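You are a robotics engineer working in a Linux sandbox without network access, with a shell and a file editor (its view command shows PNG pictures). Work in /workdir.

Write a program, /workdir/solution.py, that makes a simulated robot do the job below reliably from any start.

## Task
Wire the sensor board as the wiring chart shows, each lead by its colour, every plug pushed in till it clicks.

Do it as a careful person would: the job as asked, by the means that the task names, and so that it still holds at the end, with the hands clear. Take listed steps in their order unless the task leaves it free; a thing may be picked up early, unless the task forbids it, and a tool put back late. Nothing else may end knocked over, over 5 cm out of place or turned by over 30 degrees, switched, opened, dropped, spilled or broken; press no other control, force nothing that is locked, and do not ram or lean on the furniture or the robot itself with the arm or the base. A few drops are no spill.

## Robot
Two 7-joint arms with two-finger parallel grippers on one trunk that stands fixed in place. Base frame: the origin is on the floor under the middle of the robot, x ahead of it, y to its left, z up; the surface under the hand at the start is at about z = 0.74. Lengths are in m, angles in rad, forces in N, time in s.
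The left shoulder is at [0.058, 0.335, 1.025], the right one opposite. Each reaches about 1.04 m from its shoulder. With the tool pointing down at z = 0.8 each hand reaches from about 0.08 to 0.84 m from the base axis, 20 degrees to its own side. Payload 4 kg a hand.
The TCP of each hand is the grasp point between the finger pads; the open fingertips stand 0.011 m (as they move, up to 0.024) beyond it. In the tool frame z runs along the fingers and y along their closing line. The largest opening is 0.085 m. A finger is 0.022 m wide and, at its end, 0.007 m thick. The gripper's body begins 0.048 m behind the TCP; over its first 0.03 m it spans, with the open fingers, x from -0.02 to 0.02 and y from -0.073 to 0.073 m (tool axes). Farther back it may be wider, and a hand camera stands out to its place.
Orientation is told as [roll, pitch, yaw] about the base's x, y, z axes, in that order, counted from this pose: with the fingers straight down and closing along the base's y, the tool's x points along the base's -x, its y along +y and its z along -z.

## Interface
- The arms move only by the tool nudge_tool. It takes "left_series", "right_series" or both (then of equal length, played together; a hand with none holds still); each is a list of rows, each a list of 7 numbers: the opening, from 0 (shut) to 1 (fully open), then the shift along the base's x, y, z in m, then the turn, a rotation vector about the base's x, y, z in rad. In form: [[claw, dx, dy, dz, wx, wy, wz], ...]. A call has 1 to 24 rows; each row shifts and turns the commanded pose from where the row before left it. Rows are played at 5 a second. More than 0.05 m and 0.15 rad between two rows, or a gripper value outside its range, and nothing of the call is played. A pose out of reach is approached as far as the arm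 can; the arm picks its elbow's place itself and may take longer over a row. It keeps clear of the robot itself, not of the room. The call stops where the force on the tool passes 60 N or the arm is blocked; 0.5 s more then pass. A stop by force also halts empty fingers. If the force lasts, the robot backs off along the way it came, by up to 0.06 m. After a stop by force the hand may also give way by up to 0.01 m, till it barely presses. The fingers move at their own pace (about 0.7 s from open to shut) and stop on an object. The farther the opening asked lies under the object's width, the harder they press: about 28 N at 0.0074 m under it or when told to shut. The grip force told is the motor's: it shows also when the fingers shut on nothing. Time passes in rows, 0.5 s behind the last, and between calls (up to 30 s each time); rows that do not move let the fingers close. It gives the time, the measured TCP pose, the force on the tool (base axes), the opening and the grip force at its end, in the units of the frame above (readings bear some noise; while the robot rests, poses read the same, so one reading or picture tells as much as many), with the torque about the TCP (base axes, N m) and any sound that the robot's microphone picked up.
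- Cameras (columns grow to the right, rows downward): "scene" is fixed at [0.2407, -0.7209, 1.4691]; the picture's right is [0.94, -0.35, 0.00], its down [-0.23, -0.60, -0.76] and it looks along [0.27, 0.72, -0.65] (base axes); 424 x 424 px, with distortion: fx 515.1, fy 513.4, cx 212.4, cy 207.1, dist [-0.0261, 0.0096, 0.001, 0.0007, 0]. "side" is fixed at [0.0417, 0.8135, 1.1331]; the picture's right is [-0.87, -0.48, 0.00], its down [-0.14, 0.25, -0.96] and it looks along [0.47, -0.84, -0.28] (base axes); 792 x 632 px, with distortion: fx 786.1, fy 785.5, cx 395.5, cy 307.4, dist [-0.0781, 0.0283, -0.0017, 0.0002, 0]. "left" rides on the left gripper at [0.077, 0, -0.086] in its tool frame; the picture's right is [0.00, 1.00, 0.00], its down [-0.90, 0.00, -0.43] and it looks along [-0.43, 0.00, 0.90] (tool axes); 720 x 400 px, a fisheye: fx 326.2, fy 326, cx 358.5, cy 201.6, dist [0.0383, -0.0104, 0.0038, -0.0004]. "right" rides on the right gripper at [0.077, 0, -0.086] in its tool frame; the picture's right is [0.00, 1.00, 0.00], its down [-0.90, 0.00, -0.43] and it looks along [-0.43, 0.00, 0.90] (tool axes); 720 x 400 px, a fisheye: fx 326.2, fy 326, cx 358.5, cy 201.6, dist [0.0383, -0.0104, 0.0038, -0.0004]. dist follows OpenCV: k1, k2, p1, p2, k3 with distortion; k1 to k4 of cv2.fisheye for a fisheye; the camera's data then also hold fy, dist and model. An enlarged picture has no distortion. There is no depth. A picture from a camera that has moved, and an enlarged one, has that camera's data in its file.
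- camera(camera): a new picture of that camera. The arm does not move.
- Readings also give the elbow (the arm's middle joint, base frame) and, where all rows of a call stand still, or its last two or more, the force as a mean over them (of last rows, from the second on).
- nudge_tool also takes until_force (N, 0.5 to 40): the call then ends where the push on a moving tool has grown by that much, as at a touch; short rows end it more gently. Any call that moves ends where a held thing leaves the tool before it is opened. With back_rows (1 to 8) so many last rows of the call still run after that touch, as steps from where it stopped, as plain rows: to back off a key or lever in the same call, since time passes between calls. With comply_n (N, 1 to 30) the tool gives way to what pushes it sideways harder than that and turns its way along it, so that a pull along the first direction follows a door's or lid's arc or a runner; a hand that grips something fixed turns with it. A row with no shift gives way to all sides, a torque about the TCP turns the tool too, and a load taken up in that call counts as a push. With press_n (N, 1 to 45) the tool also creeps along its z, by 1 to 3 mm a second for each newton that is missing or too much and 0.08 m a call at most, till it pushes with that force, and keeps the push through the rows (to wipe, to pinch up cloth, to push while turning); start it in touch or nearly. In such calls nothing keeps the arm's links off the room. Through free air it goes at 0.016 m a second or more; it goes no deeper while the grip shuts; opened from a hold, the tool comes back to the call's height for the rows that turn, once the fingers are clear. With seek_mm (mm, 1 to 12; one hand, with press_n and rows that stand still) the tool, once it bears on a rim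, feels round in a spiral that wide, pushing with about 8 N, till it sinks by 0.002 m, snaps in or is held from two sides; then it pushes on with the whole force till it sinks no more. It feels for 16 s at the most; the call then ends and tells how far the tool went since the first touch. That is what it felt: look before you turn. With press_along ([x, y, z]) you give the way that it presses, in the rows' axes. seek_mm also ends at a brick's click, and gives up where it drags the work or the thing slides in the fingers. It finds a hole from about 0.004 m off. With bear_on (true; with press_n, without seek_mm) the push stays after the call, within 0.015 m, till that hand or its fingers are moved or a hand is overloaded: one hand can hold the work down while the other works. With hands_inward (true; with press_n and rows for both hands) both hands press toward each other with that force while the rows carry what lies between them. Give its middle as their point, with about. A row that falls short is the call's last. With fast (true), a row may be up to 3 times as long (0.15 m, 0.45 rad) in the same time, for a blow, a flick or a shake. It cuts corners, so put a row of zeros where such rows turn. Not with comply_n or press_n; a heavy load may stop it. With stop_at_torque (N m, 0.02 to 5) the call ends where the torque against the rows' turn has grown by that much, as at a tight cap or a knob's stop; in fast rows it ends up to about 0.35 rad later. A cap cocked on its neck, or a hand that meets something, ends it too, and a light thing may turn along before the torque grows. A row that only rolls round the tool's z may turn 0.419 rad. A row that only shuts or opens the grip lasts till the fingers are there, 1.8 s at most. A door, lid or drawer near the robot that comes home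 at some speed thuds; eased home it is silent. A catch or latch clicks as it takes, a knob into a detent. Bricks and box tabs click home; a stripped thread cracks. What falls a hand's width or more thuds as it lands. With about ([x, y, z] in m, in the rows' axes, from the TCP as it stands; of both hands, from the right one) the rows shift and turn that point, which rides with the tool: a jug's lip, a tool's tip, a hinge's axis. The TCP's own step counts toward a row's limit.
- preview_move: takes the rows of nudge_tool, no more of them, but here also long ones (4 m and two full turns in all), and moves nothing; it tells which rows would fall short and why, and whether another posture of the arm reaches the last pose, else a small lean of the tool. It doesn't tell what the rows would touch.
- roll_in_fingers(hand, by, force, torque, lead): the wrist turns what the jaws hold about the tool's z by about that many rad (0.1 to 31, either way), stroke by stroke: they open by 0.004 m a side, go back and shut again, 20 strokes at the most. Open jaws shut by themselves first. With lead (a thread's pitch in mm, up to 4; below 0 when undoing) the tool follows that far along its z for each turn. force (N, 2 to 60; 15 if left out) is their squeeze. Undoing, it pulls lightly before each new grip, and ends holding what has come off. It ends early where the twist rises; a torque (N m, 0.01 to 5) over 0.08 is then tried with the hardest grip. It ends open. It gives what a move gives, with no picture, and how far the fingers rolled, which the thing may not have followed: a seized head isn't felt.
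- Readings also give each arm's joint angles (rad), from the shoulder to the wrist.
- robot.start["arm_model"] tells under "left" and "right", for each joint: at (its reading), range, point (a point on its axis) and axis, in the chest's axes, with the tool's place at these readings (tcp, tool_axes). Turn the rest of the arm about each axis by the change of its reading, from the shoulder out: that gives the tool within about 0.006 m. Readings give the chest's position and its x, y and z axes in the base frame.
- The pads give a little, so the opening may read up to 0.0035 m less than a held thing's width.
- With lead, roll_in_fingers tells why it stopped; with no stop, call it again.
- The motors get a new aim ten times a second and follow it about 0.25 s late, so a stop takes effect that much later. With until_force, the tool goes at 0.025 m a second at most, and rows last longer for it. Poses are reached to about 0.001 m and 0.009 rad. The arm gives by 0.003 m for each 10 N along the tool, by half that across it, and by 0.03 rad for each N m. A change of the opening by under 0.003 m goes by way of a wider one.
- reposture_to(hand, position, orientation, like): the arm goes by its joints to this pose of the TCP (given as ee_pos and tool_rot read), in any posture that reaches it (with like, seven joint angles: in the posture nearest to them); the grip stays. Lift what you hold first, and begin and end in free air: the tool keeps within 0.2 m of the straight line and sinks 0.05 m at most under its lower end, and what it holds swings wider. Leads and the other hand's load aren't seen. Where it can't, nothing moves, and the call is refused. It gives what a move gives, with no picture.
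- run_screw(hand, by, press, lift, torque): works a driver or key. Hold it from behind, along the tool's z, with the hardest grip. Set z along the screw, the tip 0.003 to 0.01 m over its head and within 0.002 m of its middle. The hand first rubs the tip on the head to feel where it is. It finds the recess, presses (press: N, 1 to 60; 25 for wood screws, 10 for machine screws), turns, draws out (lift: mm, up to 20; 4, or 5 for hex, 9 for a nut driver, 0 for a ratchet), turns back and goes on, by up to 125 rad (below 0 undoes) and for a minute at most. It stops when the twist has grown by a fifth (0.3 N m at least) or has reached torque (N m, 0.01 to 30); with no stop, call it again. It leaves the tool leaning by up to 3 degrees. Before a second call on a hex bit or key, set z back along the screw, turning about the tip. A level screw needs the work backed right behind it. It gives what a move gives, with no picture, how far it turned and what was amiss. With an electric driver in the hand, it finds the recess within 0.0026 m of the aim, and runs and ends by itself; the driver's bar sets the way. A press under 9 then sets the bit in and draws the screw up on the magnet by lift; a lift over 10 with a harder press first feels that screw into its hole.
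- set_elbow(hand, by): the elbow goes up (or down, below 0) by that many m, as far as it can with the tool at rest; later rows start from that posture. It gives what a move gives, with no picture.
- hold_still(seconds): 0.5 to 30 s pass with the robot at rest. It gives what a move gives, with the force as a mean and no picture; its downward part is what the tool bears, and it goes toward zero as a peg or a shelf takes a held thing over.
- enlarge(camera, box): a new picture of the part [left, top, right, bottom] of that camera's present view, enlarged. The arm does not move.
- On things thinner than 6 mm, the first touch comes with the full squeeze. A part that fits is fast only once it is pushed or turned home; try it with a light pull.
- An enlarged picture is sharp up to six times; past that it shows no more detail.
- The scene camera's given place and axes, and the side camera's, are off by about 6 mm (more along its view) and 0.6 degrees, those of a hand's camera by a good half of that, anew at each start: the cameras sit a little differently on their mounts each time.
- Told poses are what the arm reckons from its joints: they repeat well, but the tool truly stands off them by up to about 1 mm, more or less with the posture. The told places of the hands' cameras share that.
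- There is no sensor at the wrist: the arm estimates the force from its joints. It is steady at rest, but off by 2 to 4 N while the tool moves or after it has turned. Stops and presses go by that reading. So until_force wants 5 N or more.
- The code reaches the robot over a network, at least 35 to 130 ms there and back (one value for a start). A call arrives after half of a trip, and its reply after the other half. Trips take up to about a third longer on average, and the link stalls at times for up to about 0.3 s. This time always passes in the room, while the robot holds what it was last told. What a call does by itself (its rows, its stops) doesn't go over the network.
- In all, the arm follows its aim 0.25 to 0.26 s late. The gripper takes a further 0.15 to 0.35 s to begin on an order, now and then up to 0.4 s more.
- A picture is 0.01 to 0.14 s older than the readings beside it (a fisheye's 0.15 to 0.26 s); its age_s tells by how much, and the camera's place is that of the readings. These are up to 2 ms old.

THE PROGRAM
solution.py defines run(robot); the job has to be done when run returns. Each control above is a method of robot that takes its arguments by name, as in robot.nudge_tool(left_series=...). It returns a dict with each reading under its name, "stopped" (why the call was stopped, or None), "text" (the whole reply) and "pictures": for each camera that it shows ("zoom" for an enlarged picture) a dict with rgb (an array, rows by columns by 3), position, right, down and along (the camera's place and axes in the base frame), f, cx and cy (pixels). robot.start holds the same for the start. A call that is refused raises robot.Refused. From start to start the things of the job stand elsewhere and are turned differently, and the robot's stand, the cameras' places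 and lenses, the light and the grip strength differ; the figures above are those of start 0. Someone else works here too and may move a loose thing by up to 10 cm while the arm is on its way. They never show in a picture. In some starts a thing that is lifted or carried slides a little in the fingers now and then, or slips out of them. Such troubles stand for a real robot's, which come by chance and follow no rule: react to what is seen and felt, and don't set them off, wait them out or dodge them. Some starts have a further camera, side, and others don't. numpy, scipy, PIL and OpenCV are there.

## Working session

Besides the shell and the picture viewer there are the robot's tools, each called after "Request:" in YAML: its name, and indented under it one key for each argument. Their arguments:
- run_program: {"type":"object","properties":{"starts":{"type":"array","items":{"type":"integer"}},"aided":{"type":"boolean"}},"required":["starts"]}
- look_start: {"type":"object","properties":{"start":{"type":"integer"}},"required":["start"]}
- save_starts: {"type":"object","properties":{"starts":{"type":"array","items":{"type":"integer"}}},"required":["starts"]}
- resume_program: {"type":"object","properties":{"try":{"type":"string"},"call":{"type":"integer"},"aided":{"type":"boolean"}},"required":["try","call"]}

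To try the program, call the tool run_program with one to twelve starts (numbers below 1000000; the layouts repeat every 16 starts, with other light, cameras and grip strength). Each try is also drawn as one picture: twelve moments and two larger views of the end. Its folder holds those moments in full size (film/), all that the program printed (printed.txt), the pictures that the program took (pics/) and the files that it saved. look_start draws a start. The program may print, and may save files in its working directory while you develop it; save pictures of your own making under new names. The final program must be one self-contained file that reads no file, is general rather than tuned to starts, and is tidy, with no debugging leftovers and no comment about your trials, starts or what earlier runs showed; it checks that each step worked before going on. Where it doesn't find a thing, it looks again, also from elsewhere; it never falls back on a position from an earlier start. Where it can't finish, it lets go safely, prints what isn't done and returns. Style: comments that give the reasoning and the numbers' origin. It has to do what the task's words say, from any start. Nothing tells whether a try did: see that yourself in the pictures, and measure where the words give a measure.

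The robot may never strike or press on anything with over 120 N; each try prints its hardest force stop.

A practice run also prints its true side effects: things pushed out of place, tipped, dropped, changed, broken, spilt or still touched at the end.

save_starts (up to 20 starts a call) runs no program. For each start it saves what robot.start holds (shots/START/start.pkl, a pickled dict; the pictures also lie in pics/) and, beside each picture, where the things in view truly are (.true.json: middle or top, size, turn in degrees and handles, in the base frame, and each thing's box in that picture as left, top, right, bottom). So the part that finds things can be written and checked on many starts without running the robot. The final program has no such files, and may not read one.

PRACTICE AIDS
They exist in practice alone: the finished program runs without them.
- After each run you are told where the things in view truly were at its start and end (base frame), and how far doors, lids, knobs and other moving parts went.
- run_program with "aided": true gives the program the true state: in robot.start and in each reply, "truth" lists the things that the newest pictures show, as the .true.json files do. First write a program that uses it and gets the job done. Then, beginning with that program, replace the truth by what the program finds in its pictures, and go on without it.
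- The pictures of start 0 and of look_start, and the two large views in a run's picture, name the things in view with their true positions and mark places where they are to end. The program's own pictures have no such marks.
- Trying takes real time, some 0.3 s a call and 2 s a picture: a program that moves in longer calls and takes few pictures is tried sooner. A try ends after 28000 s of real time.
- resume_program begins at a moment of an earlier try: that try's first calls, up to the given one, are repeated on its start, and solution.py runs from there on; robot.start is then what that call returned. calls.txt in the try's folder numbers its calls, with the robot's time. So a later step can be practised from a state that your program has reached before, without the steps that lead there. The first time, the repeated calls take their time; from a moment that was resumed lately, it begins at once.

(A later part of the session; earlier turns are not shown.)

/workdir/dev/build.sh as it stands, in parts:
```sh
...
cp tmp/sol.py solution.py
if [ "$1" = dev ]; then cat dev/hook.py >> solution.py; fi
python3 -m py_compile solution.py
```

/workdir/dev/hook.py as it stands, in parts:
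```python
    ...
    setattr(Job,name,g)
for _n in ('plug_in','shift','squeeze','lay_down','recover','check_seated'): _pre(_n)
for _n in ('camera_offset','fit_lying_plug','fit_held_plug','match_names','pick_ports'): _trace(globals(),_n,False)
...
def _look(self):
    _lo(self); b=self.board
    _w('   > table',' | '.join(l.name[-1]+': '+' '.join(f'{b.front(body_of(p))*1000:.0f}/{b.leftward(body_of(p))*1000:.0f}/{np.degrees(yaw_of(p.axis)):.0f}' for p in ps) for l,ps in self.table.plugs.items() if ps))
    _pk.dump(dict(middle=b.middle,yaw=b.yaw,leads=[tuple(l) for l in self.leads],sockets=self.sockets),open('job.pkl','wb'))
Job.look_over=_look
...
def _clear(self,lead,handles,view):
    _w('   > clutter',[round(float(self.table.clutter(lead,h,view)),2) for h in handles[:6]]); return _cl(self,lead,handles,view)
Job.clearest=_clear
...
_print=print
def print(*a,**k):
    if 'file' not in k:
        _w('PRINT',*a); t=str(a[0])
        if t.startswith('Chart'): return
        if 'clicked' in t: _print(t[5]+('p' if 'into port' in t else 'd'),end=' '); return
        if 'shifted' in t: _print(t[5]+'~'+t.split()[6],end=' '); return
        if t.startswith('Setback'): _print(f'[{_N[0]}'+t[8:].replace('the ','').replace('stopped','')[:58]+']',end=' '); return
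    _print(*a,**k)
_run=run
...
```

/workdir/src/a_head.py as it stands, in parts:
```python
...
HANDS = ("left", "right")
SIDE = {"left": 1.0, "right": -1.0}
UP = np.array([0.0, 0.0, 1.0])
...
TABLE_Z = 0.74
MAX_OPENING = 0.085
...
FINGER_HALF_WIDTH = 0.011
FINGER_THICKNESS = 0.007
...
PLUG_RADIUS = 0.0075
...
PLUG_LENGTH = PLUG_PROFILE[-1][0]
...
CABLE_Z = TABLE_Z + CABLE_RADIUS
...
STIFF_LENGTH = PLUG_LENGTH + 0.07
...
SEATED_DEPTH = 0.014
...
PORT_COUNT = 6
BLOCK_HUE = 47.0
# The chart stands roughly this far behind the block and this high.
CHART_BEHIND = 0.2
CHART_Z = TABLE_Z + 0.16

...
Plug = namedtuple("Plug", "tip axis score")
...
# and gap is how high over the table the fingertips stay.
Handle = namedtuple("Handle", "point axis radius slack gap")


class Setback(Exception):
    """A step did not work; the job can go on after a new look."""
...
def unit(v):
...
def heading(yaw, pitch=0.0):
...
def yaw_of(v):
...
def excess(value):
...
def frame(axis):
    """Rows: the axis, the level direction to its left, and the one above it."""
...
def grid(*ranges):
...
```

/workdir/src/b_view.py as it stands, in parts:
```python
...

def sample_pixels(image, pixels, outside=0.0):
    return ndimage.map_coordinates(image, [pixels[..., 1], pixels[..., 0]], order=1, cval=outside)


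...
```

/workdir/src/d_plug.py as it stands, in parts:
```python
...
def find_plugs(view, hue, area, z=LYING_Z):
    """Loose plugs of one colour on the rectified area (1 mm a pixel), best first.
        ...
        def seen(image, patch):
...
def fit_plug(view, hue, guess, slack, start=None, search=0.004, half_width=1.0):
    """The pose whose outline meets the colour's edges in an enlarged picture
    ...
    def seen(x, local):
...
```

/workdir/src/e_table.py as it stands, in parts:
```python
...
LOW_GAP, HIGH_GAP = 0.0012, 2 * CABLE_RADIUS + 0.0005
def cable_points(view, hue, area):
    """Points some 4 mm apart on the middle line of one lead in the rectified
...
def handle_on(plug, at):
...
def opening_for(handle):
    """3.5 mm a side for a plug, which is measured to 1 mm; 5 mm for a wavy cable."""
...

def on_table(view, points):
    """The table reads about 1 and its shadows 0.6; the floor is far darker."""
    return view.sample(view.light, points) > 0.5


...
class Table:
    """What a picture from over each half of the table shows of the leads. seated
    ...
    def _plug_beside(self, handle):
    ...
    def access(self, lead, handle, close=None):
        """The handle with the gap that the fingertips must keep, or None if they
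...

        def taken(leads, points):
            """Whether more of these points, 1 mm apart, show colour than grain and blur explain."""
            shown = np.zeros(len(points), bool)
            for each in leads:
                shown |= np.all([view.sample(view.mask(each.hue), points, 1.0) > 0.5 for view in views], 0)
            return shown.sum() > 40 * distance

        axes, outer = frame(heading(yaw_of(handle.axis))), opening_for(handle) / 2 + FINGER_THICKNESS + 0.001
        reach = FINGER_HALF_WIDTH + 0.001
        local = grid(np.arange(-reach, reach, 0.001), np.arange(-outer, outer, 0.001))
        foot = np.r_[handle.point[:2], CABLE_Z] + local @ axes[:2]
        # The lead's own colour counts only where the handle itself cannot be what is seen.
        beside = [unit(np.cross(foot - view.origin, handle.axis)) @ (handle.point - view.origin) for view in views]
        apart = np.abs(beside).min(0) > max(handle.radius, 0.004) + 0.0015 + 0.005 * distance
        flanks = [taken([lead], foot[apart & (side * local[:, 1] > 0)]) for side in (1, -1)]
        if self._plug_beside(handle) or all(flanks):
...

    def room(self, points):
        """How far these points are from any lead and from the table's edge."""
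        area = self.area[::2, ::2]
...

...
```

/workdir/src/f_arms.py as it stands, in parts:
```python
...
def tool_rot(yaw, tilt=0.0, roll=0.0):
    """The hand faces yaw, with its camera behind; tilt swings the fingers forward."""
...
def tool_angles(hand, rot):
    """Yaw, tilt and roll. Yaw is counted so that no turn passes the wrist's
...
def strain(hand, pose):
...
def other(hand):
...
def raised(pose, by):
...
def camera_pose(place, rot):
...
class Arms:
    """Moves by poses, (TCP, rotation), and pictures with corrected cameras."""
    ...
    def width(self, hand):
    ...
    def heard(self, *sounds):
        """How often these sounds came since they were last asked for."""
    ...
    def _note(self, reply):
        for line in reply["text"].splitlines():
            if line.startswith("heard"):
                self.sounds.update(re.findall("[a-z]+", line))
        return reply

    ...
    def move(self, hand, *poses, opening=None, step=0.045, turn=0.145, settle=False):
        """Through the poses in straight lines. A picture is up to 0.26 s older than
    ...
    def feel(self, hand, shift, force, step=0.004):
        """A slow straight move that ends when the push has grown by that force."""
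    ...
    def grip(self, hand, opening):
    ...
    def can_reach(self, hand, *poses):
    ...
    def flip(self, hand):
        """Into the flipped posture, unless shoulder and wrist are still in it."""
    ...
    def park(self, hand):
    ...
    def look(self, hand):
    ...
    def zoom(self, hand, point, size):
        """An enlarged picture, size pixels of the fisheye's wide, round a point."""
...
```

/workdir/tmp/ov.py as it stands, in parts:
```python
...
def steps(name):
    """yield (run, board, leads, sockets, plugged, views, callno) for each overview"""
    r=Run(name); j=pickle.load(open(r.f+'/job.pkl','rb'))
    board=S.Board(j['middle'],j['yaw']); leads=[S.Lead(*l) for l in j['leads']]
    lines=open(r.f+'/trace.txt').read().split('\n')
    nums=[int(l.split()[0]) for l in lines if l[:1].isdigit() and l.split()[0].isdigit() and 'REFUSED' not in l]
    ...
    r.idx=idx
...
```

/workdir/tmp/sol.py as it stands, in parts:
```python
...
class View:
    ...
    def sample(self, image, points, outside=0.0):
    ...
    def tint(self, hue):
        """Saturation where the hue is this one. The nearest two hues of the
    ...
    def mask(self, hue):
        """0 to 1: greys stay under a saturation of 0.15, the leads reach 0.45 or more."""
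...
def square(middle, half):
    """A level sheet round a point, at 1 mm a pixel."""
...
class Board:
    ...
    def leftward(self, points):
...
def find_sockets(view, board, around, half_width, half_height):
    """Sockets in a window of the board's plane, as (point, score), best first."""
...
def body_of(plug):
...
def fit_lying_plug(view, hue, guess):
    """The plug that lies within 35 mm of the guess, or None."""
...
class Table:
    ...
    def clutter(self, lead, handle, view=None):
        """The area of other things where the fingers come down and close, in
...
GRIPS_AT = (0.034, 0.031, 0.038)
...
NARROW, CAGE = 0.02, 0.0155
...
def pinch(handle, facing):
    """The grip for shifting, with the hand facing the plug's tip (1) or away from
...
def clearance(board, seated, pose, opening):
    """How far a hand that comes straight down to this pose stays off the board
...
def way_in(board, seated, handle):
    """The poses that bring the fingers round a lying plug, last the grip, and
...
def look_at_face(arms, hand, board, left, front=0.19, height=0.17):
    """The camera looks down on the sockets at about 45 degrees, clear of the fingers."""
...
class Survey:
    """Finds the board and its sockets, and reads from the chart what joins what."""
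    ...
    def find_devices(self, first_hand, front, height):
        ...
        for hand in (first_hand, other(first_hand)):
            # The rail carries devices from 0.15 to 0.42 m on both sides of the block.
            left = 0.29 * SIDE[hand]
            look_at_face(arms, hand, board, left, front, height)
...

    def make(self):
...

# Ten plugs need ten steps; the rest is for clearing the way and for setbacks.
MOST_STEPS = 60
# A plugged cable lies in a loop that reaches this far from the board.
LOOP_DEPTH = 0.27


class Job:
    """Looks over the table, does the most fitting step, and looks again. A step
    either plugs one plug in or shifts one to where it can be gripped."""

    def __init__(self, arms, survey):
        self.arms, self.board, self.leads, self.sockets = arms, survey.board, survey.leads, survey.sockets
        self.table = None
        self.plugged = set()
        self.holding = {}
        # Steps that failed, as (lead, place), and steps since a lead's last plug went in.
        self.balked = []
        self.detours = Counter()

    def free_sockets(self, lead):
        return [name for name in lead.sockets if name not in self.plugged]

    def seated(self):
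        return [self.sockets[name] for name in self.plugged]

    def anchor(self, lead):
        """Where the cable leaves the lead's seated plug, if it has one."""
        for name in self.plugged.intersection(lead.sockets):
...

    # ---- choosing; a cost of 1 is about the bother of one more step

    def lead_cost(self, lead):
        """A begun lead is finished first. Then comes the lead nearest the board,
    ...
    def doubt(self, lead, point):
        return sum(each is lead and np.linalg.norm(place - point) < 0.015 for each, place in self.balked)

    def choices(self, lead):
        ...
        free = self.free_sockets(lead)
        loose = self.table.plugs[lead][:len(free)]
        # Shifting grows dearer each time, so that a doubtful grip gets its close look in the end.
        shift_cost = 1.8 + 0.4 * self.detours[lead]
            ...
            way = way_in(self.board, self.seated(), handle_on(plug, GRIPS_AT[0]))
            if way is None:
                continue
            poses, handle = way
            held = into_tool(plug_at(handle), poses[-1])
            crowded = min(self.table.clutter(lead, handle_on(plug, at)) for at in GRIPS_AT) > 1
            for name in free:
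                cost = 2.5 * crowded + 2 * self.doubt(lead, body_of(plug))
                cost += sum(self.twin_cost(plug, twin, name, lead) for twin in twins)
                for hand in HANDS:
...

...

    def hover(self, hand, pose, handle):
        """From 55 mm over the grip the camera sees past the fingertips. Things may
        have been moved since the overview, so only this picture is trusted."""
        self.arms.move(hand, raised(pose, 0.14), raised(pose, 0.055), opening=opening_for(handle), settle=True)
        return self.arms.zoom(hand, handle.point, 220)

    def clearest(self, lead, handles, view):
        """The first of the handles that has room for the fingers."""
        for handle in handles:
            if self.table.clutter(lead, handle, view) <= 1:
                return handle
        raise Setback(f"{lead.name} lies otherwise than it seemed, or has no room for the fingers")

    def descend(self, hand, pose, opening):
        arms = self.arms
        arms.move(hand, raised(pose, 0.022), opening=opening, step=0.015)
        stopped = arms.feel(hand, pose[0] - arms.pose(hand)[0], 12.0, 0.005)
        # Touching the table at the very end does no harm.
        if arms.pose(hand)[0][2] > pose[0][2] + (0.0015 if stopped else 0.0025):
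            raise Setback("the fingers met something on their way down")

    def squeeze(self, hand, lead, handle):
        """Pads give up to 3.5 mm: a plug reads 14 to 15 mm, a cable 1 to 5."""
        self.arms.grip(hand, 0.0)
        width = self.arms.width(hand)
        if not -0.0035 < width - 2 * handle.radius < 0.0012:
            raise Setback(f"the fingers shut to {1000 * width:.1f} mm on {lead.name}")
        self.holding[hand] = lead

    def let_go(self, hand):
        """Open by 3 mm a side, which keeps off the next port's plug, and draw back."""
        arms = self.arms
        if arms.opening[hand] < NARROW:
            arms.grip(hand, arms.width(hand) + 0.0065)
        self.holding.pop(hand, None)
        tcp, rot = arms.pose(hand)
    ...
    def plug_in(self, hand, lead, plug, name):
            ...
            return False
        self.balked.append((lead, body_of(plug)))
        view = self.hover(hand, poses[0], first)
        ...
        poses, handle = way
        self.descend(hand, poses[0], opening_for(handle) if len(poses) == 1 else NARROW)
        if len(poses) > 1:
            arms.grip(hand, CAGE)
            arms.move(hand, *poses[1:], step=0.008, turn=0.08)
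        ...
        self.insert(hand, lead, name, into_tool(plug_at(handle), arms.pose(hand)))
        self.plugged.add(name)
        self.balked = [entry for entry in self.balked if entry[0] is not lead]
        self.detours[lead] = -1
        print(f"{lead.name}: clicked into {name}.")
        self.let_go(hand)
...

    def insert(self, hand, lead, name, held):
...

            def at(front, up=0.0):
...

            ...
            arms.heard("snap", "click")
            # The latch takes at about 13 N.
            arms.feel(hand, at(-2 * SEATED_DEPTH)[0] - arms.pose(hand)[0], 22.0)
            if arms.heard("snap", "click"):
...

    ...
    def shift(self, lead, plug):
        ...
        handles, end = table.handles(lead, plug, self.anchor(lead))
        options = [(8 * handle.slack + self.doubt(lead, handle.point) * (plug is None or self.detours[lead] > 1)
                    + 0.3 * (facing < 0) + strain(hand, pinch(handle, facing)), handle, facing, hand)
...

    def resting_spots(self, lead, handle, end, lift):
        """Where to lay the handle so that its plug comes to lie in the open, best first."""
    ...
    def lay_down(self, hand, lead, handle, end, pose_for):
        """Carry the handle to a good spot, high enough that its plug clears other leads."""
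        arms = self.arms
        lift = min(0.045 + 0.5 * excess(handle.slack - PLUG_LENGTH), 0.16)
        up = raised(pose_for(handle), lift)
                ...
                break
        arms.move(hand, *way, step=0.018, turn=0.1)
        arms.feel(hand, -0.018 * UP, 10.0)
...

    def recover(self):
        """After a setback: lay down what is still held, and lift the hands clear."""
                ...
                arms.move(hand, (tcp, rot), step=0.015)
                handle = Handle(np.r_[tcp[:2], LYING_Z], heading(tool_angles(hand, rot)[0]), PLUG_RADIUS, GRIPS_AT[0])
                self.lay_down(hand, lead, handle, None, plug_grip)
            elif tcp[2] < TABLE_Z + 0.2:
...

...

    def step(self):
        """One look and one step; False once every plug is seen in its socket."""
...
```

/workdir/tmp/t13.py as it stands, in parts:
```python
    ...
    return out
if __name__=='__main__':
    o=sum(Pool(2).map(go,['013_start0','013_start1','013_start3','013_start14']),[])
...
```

```bash
cd /workdir && python3 - <<'E'
def sub(path, old, new, count=1):
    s=open(path).read(); assert s.count(old)>=1, (path, old[:60]); open(path,'w').write(s.replace(old,new,count))
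sub('src/f_arms.py','''        for line in reply["text"].splitlines():
            if line.startswith("heard"):
                self.sounds.update(re.findall("[a-z]+", line))
''','''        self.sounds.update(re.findall("[a-z]+", str(reply.get("heard", ""))))
''')
J='src/i_job.py'
s=open(J).read()
def between(a,b,new):
    global s
    i=s.index(a); j=s.index(b,i) if b else len(s); s=s[:i]+new+s[j:]
between('# Ten plugs need ten steps','    def free_sockets','''# Ten plugs need ten steps; the rest is for clearing the way and for setbacks.
MOST_STEPS = 80
# A plugged cable lies in a loop that reaches this far from the board.
LOOP_DEPTH = 0.27
# Camera places for the overview, as (before the board, to the hand's side). From
# 0.41 m up each shows half the table from its front edge to the rail.
LOOKOUTS = ((0.32, 0.16), (0.28, 0.24), (0.3, 0.15))


class Job:
    """Looks over the table, does the most fitting step, and looks again. A step
    either plugs one plug in or shifts one to where it can be gripped."""

    def __init__(self, arms, survey):
        self.arms, self.board, self.leads, self.sockets = arms, survey.board, survey.leads, survey.sockets
        self.table = None
        # For each socket that holds its plug: the hand and the pose that clicked it home.
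        self.plugged = {}
        self.suspects = []
        self.holding = {}
        # As (lead, place): where a step was begun in vain, and where no plug was after all.
        self.balked, self.phantoms = [], []
        # Steps since a lead's last plug went in, and setbacks in a row.
        self.detours = Counter()
        self.setbacks = 0

''')
between('    def seated(self)','    # ---- choosing','''    def seated(self, lead=None):
        return [self.sockets[name] for name in self.plugged if lead is None or name in lead.sockets]

    def anchor(self, lead):
        """Where the cable leaves the lead's seated plug, if it has one."""
        for socket in self.seated(lead):
            return socket - (PLUG_LENGTH - SEATED_DEPTH) * self.board.inward
        return None

    # ---- looking

    def look_over(self):
        """After a setback the table is seen from elsewhere."""
        arms, board, views = self.arms, self.board, []
        front, aside = LOOKOUTS[self.setbacks % len(LOOKOUTS)]
        for hand in sorted(HANDS, key=lambda h: SIDE[h] * board.leftward(arms.pose(h)[0])):
            arms.flip(hand)
            place = board.point(front, aside * SIDE[hand], TABLE_Z + 0.41)
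            arms.move(hand, camera_pose(place, tool_rot(board.yaw)), opening=MAX_OPENING, settle=True)
            views.append(arms.look(hand))
        self.table = Table(views, board, {lead: self.seated(lead) for lead in self.leads}, self.phantoms)

    def check_seated(self):
        """Look closely at the block and at each side's devices, and forget the plugs
        that have come out. If more were heard to pop, one is loose in its socket."""
        arms, board, before = self.arms, self.board, len(self.plugged)
        for left in (DEVICES_AT, 0.0, -DEVICES_AT):
            near = [(lead, name) for lead in self.leads for name in lead.sockets if name in self.plugged
                    and abs(board.leftward(self.sockets[name]) - left) <= DEVICES_AT / 2]
            hand = HANDS[int(board.point(0, left, 0)[1] < 0)]
            if near:
                look_at_face(arms, hand, board, left)
            for lead, name in near:
                if not shows_seated(arms.zoom(hand, self.sockets[name], 150), board, lead, self.sockets[name]):
                    print(f"{lead.name}: has come out of {name}.")
                    del self.plugged[name]
        if arms.heard("pop") > before - len(self.plugged):
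            self.suspects = list(self.plugged)

    def push_home(self, name):
        """Take a seated plug again and push. The grip is 6 mm farther back than
        before, so that the fingers stay off the board if the plug gives way."""
        arms, board = self.arms, self.board
        hand, (tcp, rot) = self.plugged[name]
        pose = tcp - 0.006 * board.inward, rot
        arms.park(other(hand))
        arms.move(hand, raised(pose, 0.14), raised(pose, 0.055))
        self.descend(hand, pose, NARROW)
        arms.grip(hand, 0.0)
        if arms.width(hand) < 0.011:
            del self.plugged[name]
        else:
            arms.feel(hand, SEATED_DEPTH * board.inward, PUSH)
        if name not in self.plugged or arms.heard("snap", "click"):
            self.suspects = []
        self.let_go(hand)

''')
s=s.replace('''np.linalg.norm(place - point) < 0.015 for each, place in self.balked)''','''np.linalg.norm(place - point) < 0.02 for each, place in self.balked)''')
s=s.replace('''        loose = self.table.plugs[lead][:len(free)]
''','''        loose = self.table.plugs[lead]
''')
s=s.replace('''            crowded = min(self.table.clutter(lead, handle_on(plug, at)) for at in GRIPS_AT) > 1
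            for name in free:
                cost = 2.5 * crowded + 2 * self.doubt(lead, body_of(plug))
''','''            crowded = not any(self.table.access(lead, handle_on(plug, at)) for at in GRIPS_AT)
            for name in free:
                cost = 2 * crowded + 3 * self.doubt(lead, body_of(plug))
''')
between('    def hover(','    def squeeze','''    def hover(self, hand, pose, handle):
        """From 55 mm over the grip, and 36 mm open, the camera sees where the fingers
        will land. Things may have been moved since the overview, so only this
        picture is trusted."""
        self.balked.append((self.lead_of(handle), handle.point))
        self.arms.move(hand, raised(pose, 0.14), raised(pose, 0.055), opening=0.036, settle=True)
        return self.arms.zoom(hand, handle.point, 220)

    def measure(self, lead, plug, view):
        measured = fit_lying_plug(view, lead.hue, plug)
        if measured is None:
            self.phantoms.append((lead, body_of(plug)))
            raise Setback(f"no plug of {lead.name} is plainly there")
        return measured

    def clearest(self, lead, handles, view):
        """The first of the handles that the fingers can take deepest."""
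        open_ones = [handle for handle in (self.table.access(lead, each, view) for each in handles) if handle]
        if not open_ones:
            raise Setback(f"{lead.name} has no room for the fingers there")
        return min(open_ones, key=lambda handle: handle.gap)

    def descend(self, hand, pose, opening, spare=0.0):
        """Ending 2.5 mm short, or that much (spare) more, does no harm."""
        arms = self.arms
        arms.grip(hand, opening)
        arms.move(hand, raised(pose, 0.022), step=0.015)
        stopped = arms.feel(hand, pose[0] - arms.pose(hand)[0], 12.0, 0.005)
        short = arms.pose(hand)[0][2] - pose[0][2]
        if short > 0.0025 + spare:
            raise Setback("the fingers met something on their way down")
        if stopped and spare:
            arms.move(hand, raised(arms.pose(hand), 0.0006))

''')
s=s.replace('''    def hover(self, hand, pose, handle):''','''    def hover(self, hand, lead, pose, handle):''').replace('self.lead_of(handle)','lead')
between('        self.balked.append((lead, body_of(plug)))','        if way is None:\n            raise','''        view = self.hover(hand, lead, poses[0], first)
        plug = self.measure(lead, plug, view)
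        way = way_in(board, self.seated(), self.clearest(lead, [handle_on(plug, at) for at in GRIPS_AT], view))
''')
s=s.replace('''        self.descend(hand, poses[0], opening_for(handle) if len(poses) == 1 else NARROW)
        if len(poses) > 1:
            arms.grip''','''        if len(poses) == 1:
            self.descend(hand, poses[0], opening_for(handle), spare_for(handle))
        else:
            self.descend(hand, poses[0], NARROW)
            arms.grip''')
s=s.replace('''        self.plugged.add(name)
        self.balked = [entry for entry in self.balked if entry[0] is not lead]
        self.detours[lead] = -1
''','''        self.plugged[name] = hand, arms.pose(hand)
        self.balked, self.phantoms = ([entry for entry in each if entry[0] is not lead] for each in (self.balked, self.phantoms))
        self.detours[lead] = 0
''')
s=s.replace('''            # The latch takes at about 13 N.
            arms.feel(hand, at(-2 * SEATED_DEPTH)[0] - arms.pose(hand)[0], 22.0)''','''            arms.feel(hand, at(-2 * SEATED_DEPTH)[0] - arms.pose(hand)[0], PUSH)''')
s=s.replace('''LOOP_DEPTH = 0.27
''','''LOOP_DEPTH = 0.27
# A latch takes at about 13 N, and the force reading may be off by 8 N.
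PUSH = 22.0
''')
between('        options = [(8 * handle.slack','    def resting_spots','''        options = [(8 * handle.slack + 1.5 * self.doubt(lead, handle.point) + 0.3 * (facing < 0)
                    + strain(hand, pinch(handle, facing)), handle, facing, hand)
                   for handle in handles for facing in (1, -1) for hand in HANDS]
        for _, handle, facing, hand in sorted(options, key=lambda option: option[0]):
            pose = pinch(handle, facing)
            if (strain(hand, pose) < 2 and clearance(board, self.seated(), pose, opening_for(handle)) > 0.006
                    and table.access(lead, handle)):
                arms.park(other(hand))
                if arms.can_reach(hand, raised(pose, 0.14), pose):
                    break
        else:
            return False
        view = self.hover(hand, lead, pose, handle)
        if handle.radius == PLUG_RADIUS:
            near = [handle_on(self.measure(lead, plug, view), handle.slack)]
        else:
            near = cable_handles_near(view, lead, handle)
        near = [each for each in near if clearance(board, self.seated(), pinch(each, facing), opening_for(each)) > 0.002]
        handle = self.clearest(lead, near, view)
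        self.descend(hand, pinch(handle, facing), opening_for(handle), spare_for(handle))
        self.squeeze(hand, lead, handle)
        self.lay_down(hand, lead, handle, end, partial(pinch, facing=facing))
        print(f"{lead.name}: shifted by a hold {1000 * handle.slack:.0f} mm from its tip.")
        return True

''')
between('        lift = min(0.045','        arms.move(hand, *way, step=0.018','''        lift = min(0.06 + 0.5 * excess(handle.slack - PLUG_LENGTH), 0.16)
        start = [pose_for(handle)]
        # Drawn back by its cable, a plug slips out from under what lies on it.
        for back in (0.06, 0.03) if handle.radius < PLUG_RADIUS else ():
            drawn = start[0][0] - back * handle.axis + 0.01 * UP, start[0][1]
            if self.board.front(drawn[0]) < 0.32 and clearance(self.board, self.seated(), drawn, 0.0) > 0.005:
                start = [drawn]
                break
        up = raised(start[0], lift)
        way = [up, raised(pose_for(handle), 0.02)]
        for spot in self.resting_spots(lead, handle, end, lift)[:200]:
            pose = pose_for(spot)
            # The last part of a long tail is laid down on the move, so that it stays straight.
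            over = up[0] + (raised(pose, lift)[0] - up[0]) * (0.6 if handle.slack > STIFF_LENGTH else 1.0), pose[1]
            if (strain(hand, pose) < 1.5 and clearance(self.board, self.seated(), pose, NARROW) > 0.01
                    and abs(tool_angles(hand, pose[1])[0] - tool_angles(hand, up[1])[0]) < 2
                    and arms.can_reach(hand, up, over, pose)):
                way = [up, over, raised(pose, 0.02)]
                break
        if handle.radius < PLUG_RADIUS:
            way = start + way
''')
s=s.replace('''PLUG_RADIUS, GRIPS_AT[0])
                self.lay_down''','''PLUG_RADIUS, GRIPS_AT[0], LOW_GAP)
                self.lay_down''')
between('    def step(self)',None,'''    def advance(self):
        """Look over the table and do the cheapest step that is within reach."""
        self.look_over()
        choices = [(self.lead_cost(lead) + cost, lead, step) for lead in self.leads if self.free_sockets(lead)
                   for cost, step in self.choices(lead)]
        for _, lead, step in sorted(choices, key=lambda choice: choice[0]):
            self.detours[lead] += 1
            if step():
                return
            self.detours[lead] -= 1
        raise Setback("no loose plug or cable is seen within reach")

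    def wire(self):
        """True once every plug has clicked and is seen in its socket."""
        for _ in range(MOST_STEPS):
            try:
                if self.setbacks:
                    self.recover()
                if self.suspects:
                    self.push_home(self.suspects.pop())
                elif self.arms.sounds["pop"] or len(self.plugged) == len(self.sockets):
                    self.check_seated()
                    if len(self.plugged) == len(self.sockets) and not self.suspects:
                        return True
                else:
                    self.advance()
                self.setbacks = 0
            except (Setback, self.arms.robot.Refused) as setback:
                print(f"Setback: {setback}.")
                self.setbacks += 1
        return False

    def withdraw(self):
        """Leave nothing in the fingers, and both hands well clear of the work."""
        for action in (self.recover, *(partial(self.arms.park, hand) for hand in HANDS)):
            try:
                action()
            except (Setback, self.arms.robot.Refused) as trouble:
                print(f"While withdrawing: {trouble}.")


def run(robot):
    arms = Arms(robot)
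    survey = Survey(arms)
    try:
        survey.make()
    except (GiveUp, Setback, robot.Refused) as trouble:
        print(f"Nothing is wired: {trouble}.")
        return
    job = Job(arms, survey)
    done = job.wire()
    job.withdraw()
    if done:
        print("All leads are plugged in.")
    else:
        missing = [name for name in job.sockets if name not in job.plugged]
        print("Not done: " + ", ".join(missing or ["the last check of the plugs"]) + ".")
''')
open(J,'w').write(s)

sub('src/e_table.py','''def on_table(view, points):''','''def spare_for(handle):
    """A plug can still be gripped if a finger comes to stand on a cable beside it."""
    return excess(HIGH_GAP - handle.gap - 0.0015) if handle.radius == PLUG_RADIUS else 0.0


def cable_handles_near(view, lead, handle):
    """Handles on the cable within 25 mm of this one and much in line with it, the nearest first."""
    near = [handle._replace(point=point, axis=axis * np.sign(axis @ handle.axis), slack=handle.slack - (point - handle.point) @ handle.axis)
            for point, axis in zip(*cable_points(view, lead.hue, square(handle.point, 0.04)))
            if abs(axis @ handle.axis) > 0.85 and np.linalg.norm(point - handle.point) < 0.025]
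    near = [each for each in near if each.slack > PLUG_LENGTH + FINGER_HALF_WIDTH]
    return sorted(near, key=lambda each: np.linalg.norm(each.point - handle.point))


def shows_seated(view, board, lead, socket):
    """The socket's ring is hidden, and the lead's colour stands where body and boot
    should be, though other cables may pass before them."""
    points = socket - np.linspace(0.012, 0.036, 13)[:, None] * board.inward
    return not find_sockets(view, board, socket, 0.005, 0.005) and view.sample(view.mask(lead.hue), points).mean() > 0.3


def on_table(view, points):''')
sub('src/h_survey.py','''            # The rail carries devices from 0.15 to 0.42 m on both sides of the block.
            left = 0.29 * SIDE[hand]''','''            left = DEVICES_AT * SIDE[hand]''')
sub('src/a_head.py','''BLOCK_HUE = 47.0
''','''BLOCK_HUE = 47.0
# The rail carries devices from 0.15 to 0.42 m on both sides of the block.
DEVICES_AT = 0.29
''')
H='dev/hook.py'
sub(H,"'check_seated')","'check_seated','push_home')")
sub(H,"[round(float(self.table.clutter(lead,h,view)),2) for h in handles[:6]]","''.join('X' if a is None else 'H' if a.gap>.003 else 'o' for a in (self.table.access(lead,h,view) for h in handles[:20]))")
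sub(H,"_print(f'[{_N[0]}'+t[8:].replace('the ','').replace('stopped','')[:58]+']',end=' '); return","""
            for k,v in (('no room','R'),('plainly','P'),('way down','D'),('left the tool','slip'),('shut to','W'),('not click','NC'),('squarely','SQ'),('too near','NB')):
                if k in t: _print(f'[{_N[0]}{v}]',end=' '); return
            _print(f'[{_N[0]}'+t[8:].replace('the ','').replace('stopped','')[:58]+']',end=' '); return""")
s=open(H).read().replace("if t.startswith('Setback'): \n","if t.startswith('Setback'):\n"); open(H,'w').write(s)
E
dev/build.sh dev; cat dev/build.sh; python3 -m pyflakes tmp/sol.py 2>&1 | head
```

```text
#!/bin/bash
# build.sh [dev]: concatenates src into solution.py; with "dev" appends the trace hook
cd /workdir
cat src/[a-z]_*.py > tmp/sol.py
cp tmp/sol.py solution.py
if [ "$1" = dev ]; then cat dev/hook.py >> solution.py; fi
python3 -m py_compile solution.py
python3.13: No module named pyflakes
```

```bash
cd /workdir/tmp && cat > t14.py <<'E'
from ov import *
from multiprocessing import Pool
def go(name):
    g=steps(name); r,board,leads,*_=next(g); out=[]; seen=set()
    T=S.Table.__new__(S.Table); T.leads=leads; T.plugs={}; T.board=board
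    for l in open(r.f+'/trace.txt'):
        m=re.match(r'## (plug_in|shift) \[.*?(lead \d)',l)
        if m: lead=[x for x in leads if x.name==m.group(2)][0]
        m=re.match(r'(\d+) enlarge',l)
        if m: n=int(m.group(1))
        m=re.search(r'fit_lying_plug  = Plug\(tip (\[.*?\]) yaw (\S+) pitch (\S+)',l)
        if m:
            tip=np.array(eval(m.group(1))); k=(lead.name,*np.round(tip[:2]/.012))
            if k in seen: continue
            seen.add(k)
            v=r.view(r.idx[n]); p=S.fit_lying_plug(v,lead.hue,S.Plug(tip,S.heading(*np.radians([float(m.group(2)),float(m.group(3))])),1))
            if p is None: out.append(('None',n,cv2.resize(v.picture['rgb'][...,::-1],(150,150)))); continue
            res=''.join('X' if a is None else 'H' if a.gap>.003 else 'o' for a in (T.access(lead,S.handle_on(p,at),v) for at in (.034,.031,.038,.017)))
            out.append((res,n,cv2.resize(v.picture['rgb'][...,::-1],(200,200),interpolation=cv2.INTER_AREA)[20:170,25:175].copy()))
    return out
if __name__=='__main__':
    o=sum(Pool(2).map(go,sys.argv[1:]),[]); t=[]
    for res,n,im in sorted(o,key=lambda x:x[0]):
        cv2.putText(im,f'{res} {n}',(2,14),0,.5,(0,255,255),1); t.append(im)
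    while len(t)%10: t.append(0*t[0])
    cv2.imwrite('m.png',np.vstack([np.hstack(t[i:i+10]) for i in range(0,len(t),10)]))
E
python3 t14.py 013_start0 013_start1 013_start3 013_start14
```

```text
(no output)
```

View /workdir/tmp/m.png

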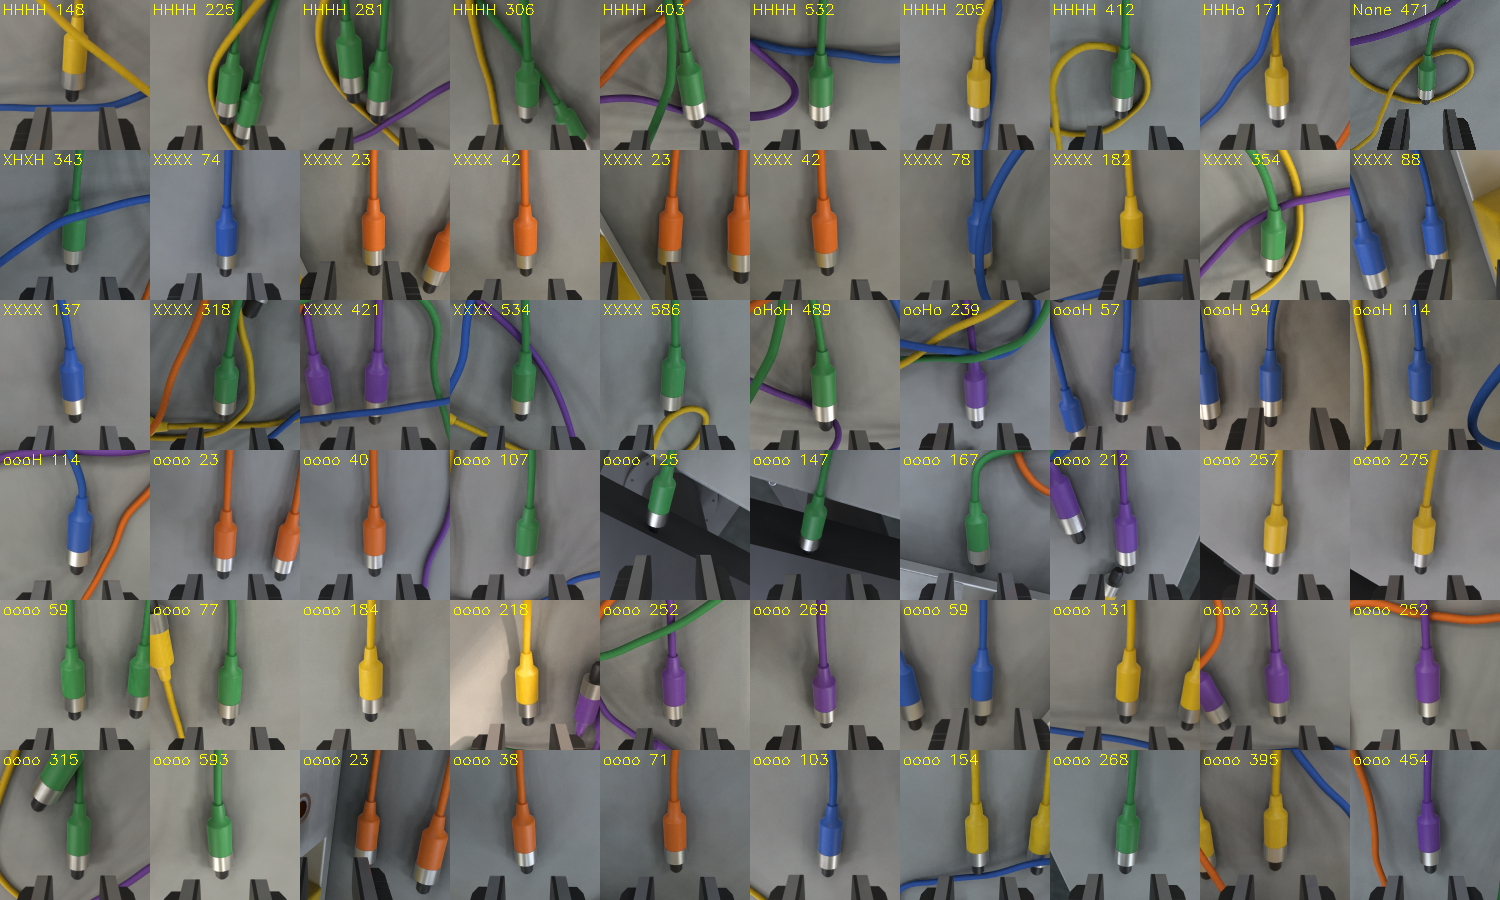

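```bash
cd /workdir/tmp && cat > t15.py <<'E'
from ov import *
for name,calls in (('013_start0',(74,)),('013_start1',(23,42)),('013_start3',(23,42,78,182,354)),('013_start14',(88,137,318,421,471,534,586))):
    r,board,leads,*_=next(steps(name))
    for l in open(r.f+'/trace.txt'):
        m=re.match(r'## (plug_in|shift) \[.*?(lead \d)',l)
        if m: lead=[x for x in leads if x.name==m.group(2)][0]
        m=re.match(r'(\d+) enlarge',l)
        if m: n=int(m.group(1))
        m=re.search(r'fit_lying_plug  = Plug\(tip (\[.*?\]) yaw (\S+) pitch (\S+)',l)
        if m and n in calls:
            v=r.view(r.idx[n]); p=S.Plug(np.array(eval(m.group(1))),S.heading(*np.radians([float(m.group(2)),float(m.group(3))])),1)
            if n==471:
                c=S.find_plugs(v,lead.hue,S.square(S.body_of(p),.04)); print(p,c,[S.fit_plug(v,lead.hue,x,(0.005, 0.004, 0.002, 0.2, 0.06)) for x in c])
            loc=S.grid(np.arange(.002,.017,.001),np.arange(-.004,.0045,.001)); top=p.tip+(loc*[-1,1])@S.frame(p.axis)[:2]+.004*S.UP
            s=v.sample(v.saturation,top); print(name,n,np.round(np.percentile(s,[50,90,95]),2),'hue',round(float(np.median(v.sample(v.hue,top)[s>=np.percentile(s,80)]))), [round(float(np.percentile(v.sample(v.tint(e.hue),top),95)),2) for e in leads])
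E
python3 t15.py
```

```text
013_start0 74 [0.04 0.2  0.23] hue 36 [0.02, 0.22, 0.03, 0.01, 0.0]
013_start1 23 [0.08 0.43 0.48] hue 43 [0.0, 0.48, 0.06, 0.0, 0.0]
013_start1 42 [0.09 0.32 0.34] hue 40 [0.0, 0.34, 0.09, 0.0, 0.0]
013_start3 23 [0.19 0.55 0.58] hue 43 [0.0, 0.58, 0.1, 0.0, 0.0]
013_start3 42 [0.08 0.39 0.42] hue 40 [0.0, 0.42, 0.06, 0.0, 0.0]
013_start3 78 [0.64 0.66 0.68] hue 221 [0.68, 0.3, 0.01, 0.0, 0.0]
013_start3 182 [0.06 0.34 0.42] hue 41 [0.0, 0.42, 0.04, 0.0, 0.0]
013_start3 354 [0.07 0.77 0.77] hue 45 [0.02, 0.77, 0.06, 0.0, 0.0]
013_start14 88 [0.03 0.04 0.05] hue 31 [0.0, 0.03, 0.04, 0.0, 0.0]
013_start14 137 [0.07 0.23 0.28] hue 34 [0.0, 0.23, 0.16, 0.01, 0.0]
013_start14 318 [0.08 0.22 0.27] hue 39 [0.0, 0.27, 0.06, 0.0, 0.0]
013_start14 421 [0.11 0.66 0.66] hue 222 [0.66, 0.06, 0.09, 0.0, 0.0]
Plug(tip=array([0.424 , 0.1902, 0.7414]), axis=array([-0.46940006,  0.88281312,  0.01745241]), score=1) [] []
013_start14 471 [0.03 0.1  0.11] hue 44 [0.02, 0.11, 0.03, 0.0, 0.0]
013_start14 534 [0.07 0.21 0.25] hue 37 [0.0, 0.25, 0.16, 0.0, 0.0]
013_start14 586 [0.1  0.76 0.78] hue 46 [0.0, 0.78, 0.03, 0.0, 0.0]
```

```bash
cd /workdir/tmp && cat > t16.py <<'E'
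from ov import *
r,board,leads,*_=next(steps('013_start14'))
v=r.view(r.idx[471]); lead=leads[4]; v2=r.view(r.idx[412])
im=[cv2.resize(x,(400,400)) for w in (v,v2) for x in (w.picture['rgb'][...,::-1],cv2.cvtColor((255*np.clip(w.tint(lead.hue),0,1)).astype(np.uint8),cv2.COLOR_GRAY2BGR))]
cv2.imwrite('m.png',np.hstack(im)); print(lead, r.grey, np.median(v.hue[(v.saturation>.25)&(v.hue>90)&(v.hue<190)]))
E
python3 t16.py; cd ..; python3 dev/tr.py 013_start14 467 472 | cut -c1-200
```

```text
Lead(name='lead 6', hue=np.float32(134.84052), sockets=('port 6', 'the device for port 6')) {'left': array([140., 142., 139.]), 'right': array([126., 132., 135.])} 131.37036
467 camera l
   > table 1: 34/-188/-42 191/-82/-42 | 3: 95/83/-96 20/403/18 | 4: 7/-404/-12 52/-36/6 | 6: 166/207/120
## check_seated []
## plug_in [right,lead 6,P([.4274,.187] yaw 120 sc .94),port 6]
468 nudge l t955 [.3211,.5595,1.1008] [-.0,.0,.0] F [-2.3,-1.9,.2] op .0853
470 nudge r t960 [.4464,.1544,.8214] [.0,-.19,2.09] F [-2.8,-4.4,-5.1] op .0215
471 enlarge r
   > fit_lying_plug  = P([.424,.1902,.7414] yaw 118 pitch 1.0 sc .71)
   > clutter [10.6,9.14,16.16]
PRINT Setback: lead 6 lies otherwise than it seemed,or has no room for the fingers.
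## recover []
472 nudge r t962 [.4311,.1463,.9516] [.0,-.19,2.09] F [-2.7,-4.1,-5.9] op .0215
```

View /workdir/tmp/m.png

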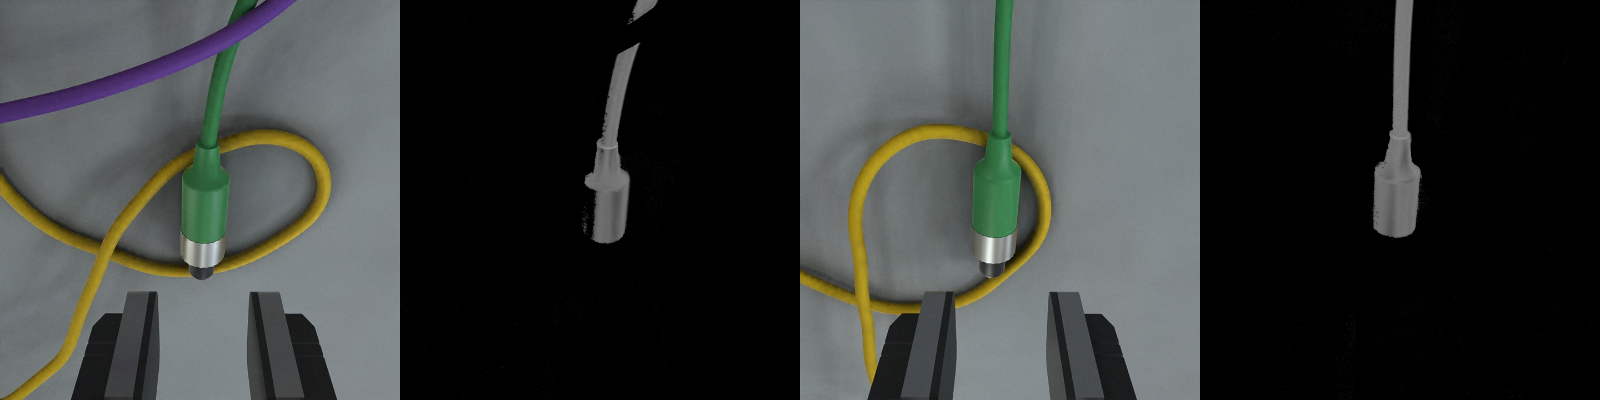

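```bash
cd /workdir && grep -n "hue\|HUE" src/b_view.py src/c_board.py src/h_survey.py src/a_head.py
```

```text
src/b_view.py:18:        self.hue = cv2.cvtColor(rgb, cv2.COLOR_RGB2HSV)[..., 0]
src/b_view.py:58:    def tint(self, hue):
src/b_view.py:59:        """Saturation where the hue is this one. The nearest two hues of the
src/b_view.py:61:        apart = np.abs((self.hue - hue + 180) % 360 - 180)
src/b_view.py:64:    def mask(self, hue):
src/b_view.py:66:        if hue not in self.masks:
src/b_view.py:67:            self.masks[hue] = np.clip((self.tint(hue) - 0.15) / 0.2, 0, 1)
src/b_view.py:68:        return self.masks[hue]
src/c_board.py:32:    yellow = (view.sample(view.mask(BLOCK_HUE), points) > 0.5).astype(np.uint8)
src/c_board.py:158:    """The chart's rows as (port index, hue, name picture), or None. A row is a
src/c_board.py:188:            turn = view.sample(np.exp(1j * np.radians(view.hue)), bar).mean()
src/h_survey.py:101:        for (port, hue, _), device in zip(rows, order):
src/h_survey.py:105:            self.leads.append(Lead(f"lead {port + 1}", hue, tuple(ends)))
src/h_survey.py:106:            print(f"Chart: the lead of hue {hue:.0f} joins port {port + 1} to the device "
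src/a_head.py:49:BLOCK_HUE = 47.0
src/a_head.py:56:Lead = namedtuple("Lead", "name hue sockets")
```

```bash
cd /workdir && sed -i -E 's/\bhue\b/colour/g' src/d_plug.py src/e_table.py src/i_job.py && python3 - <<'E'
def sub(path, old, new, count=1):
    s=open(path).read(); assert s.count(old)>=1, (path, old[:60]); open(path,'w').write(s.replace(old,new,count))
s=open('src/b_view.py').read()
a=s.index('    def tint'); b=s.index('def sample_pixels')
s=s[:a]+'''    def tint(self, colour):
        """Saturation where the hue is this colour's."""
        return self.saturation * np.clip((colour.spread - hues_apart(self.hue, colour.hue)) / 4 + 0.5, 0, 1)

    def mask(self, colour):
        """0 to 1: greys stay under a saturation of 0.15, the leads reach 0.45 or more."""
        if colour not in self.masks:
            self.masks[colour] = np.clip((self.tint(colour) - 0.15) / 0.2, 0, 1)
        return self.masks[colour]


def hues_apart(one, other):
    return np.abs((one - other + 180) % 360 - 180)


'''+s[b:]
open('src/b_view.py','w').write(s)
sub('src/c_board.py','view.mask(BLOCK_HUE)','view.mask(BLOCK_YELLOW)')
sub('src/a_head.py','BLOCK_HUE = 47.0\n','')
sub('src/a_head.py','''Lead = namedtuple("Lead", "name hue sockets")''','''# A hue in degrees, and how far from it a pixel's hue may be.
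Colour = namedtuple("Colour", "hue spread")
Lead = namedtuple("Lead", "name colour sockets")''')
sub('src/a_head.py','''"point axis radius slack gap")
''','''"point axis radius slack gap")

BLOCK_YELLOW = Colour(47.0, 12.0)
''')
sub('src/h_survey.py','''            self.leads.append(Lead(f"lead {port + 1}", hue, tuple(ends)))''','''            # A colour reaches half way to the next lead's, and 30 degrees at most.
            spread = min([30.0] + [hues_apart(hue, row[1]) / 2 for row in rows if row[0] != port])
            self.leads.append(Lead(f"lead {port + 1}", Colour(float(hue), float(spread)), tuple(ends)))''')

s=open('src/e_table.py').read()
a=s.index("        axes, outer = frame(heading(yaw_of(handle.axis))), opening_for(handle) / 2 + FINGER_THICKNESS + 0.001"); b=s.index('    def room(')
s=s[:a]+'''        def patch(along, aside, height):
            local = grid(np.arange(*along, 0.001), np.arange(*aside, 0.001))
            return handle.point + local @ frame(handle.axis)[:2] + height * UP

        def own(along, aside):
            """The lead's own colour counts only where the handle itself cannot be what is seen."""
            points = patch(along, aside, floor)
            beside = [unit(np.cross(points - view.origin, handle.axis)) @ (handle.point - view.origin) for view in views]
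            return taken([lead], points[np.abs(beside).min(0) > max(handle.radius, 0.004) + 0.0015 + 0.005 * distance])

        floor, outer = CABLE_Z - handle.point[2], opening_for(handle) / 2 + FINGER_THICKNESS + 0.001
        pads, across = (-FINGER_HALF_WIDTH - 0.001, FINGER_HALF_WIDTH + 0.001), (-outer, outer)
        if self._plug_beside(handle):
            return None
        if handle.radius < PLUG_RADIUS:
            # Cables hang from the sockets or arch up, and the fingers would press them down.
            hanging = any(taken(others, patch(pads, across, height)) for height in np.arange(0, 0.045, 0.008))
            return None if hanging or own(pads, across) else handle
        # A cable on the plug shows on its top and also round it; what the steel
        # collar mirrors does not. Collar and nose are 22 mm long, and have no colour.
        tip, back = handle.slack, pads[0] - 0.004
        halo = np.vstack([patch((back, tip), (0.009, 0.012), 0.0), patch((back, tip), (-0.011, -0.008), 0.0),
                          patch((tip + 0.002, tip + 0.006), (-0.011, 0.012), 0.0)])
        for each in self.leads:
            top = patch((tip - 0.017 + 0.01 * distance if each is lead else back, tip - 0.003), (-0.003, 0.004), 0.004)
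            if taken([each], top) and taken([each], halo):
                return None
        if own((back - 0.01, tip), (-outer, 0)) and own((back - 0.01, tip), (0, outer)):
            return None
        return handle._replace(gap=HIGH_GAP) if own(pads, across) or taken(others, patch(pads, across, floor)) else handle

'''+s[b:]
open('src/e_table.py','w').write(s)
sub('tmp/ov.py',"leads=[S.Lead(*l) for l in j['leads']]","""H=[l[1] for l in j['leads']]
    leads=[S.Lead(l[0],S.Colour(*l[1]) if isinstance(l[1],tuple) else S.Colour(float(l[1]),min([30.]+[S.hues_apart(l[1],h)/2 for h in H if h!=l[1]])),l[2]) for l in j['leads']]""")
sub('dev/hook.py',"leads=[tuple(l) for l in self.leads]","leads=[(l.name,tuple(l.colour),l.sockets) for l in self.leads]")
E
sed -i 's/lead\.hue/lead.colour/' tmp/t14.py; dev/build.sh dev && grep -n "colour" src/d_plug.py | grep -v "def \|view\." ; cd tmp; python3 t14.py 013_start0 013_start1 013_start3 013_start14; python3 -c "
import cv2; m=cv2.imread('m.png'); cv2.imwrite('m.png',m[:600])"
```

```text
6:    weights: body, boot, then collar and flanks, which lack the colour."""
17:    """Loose plugs of one colour on the rectified area (1 mm a pixel), best first.
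44:        # half its colour's strength it is under 11 mm wide, a plug 14 mm or more.
60:    """The coloured part's outline as this camera sees it: points in the plug's
88:    """The pose whose outline meets the colour's edges in an enlarged picture
96:    # A sixth unknown is how far the colour bleeds over its edge: 0.06 mm or so.
135:    near = [p for p in find_plugs(view, colour, square(body_of(guess), 0.04)) if p.axis @ guess.axis > 0.8]
139:    plug = fit_plug(view, colour, rough, (0.005, 0.004, 0.002, 0.2, 0.06))
154:    pads mirror the colour, so the edges next to them are left out."""
168:    return fit_plug(view, colour, guess, (0.003, 0.0005, 0.001, 0.02, 0.06), [slide, 0, 0, 0, pitch], 0.0025, 0.0058)
```

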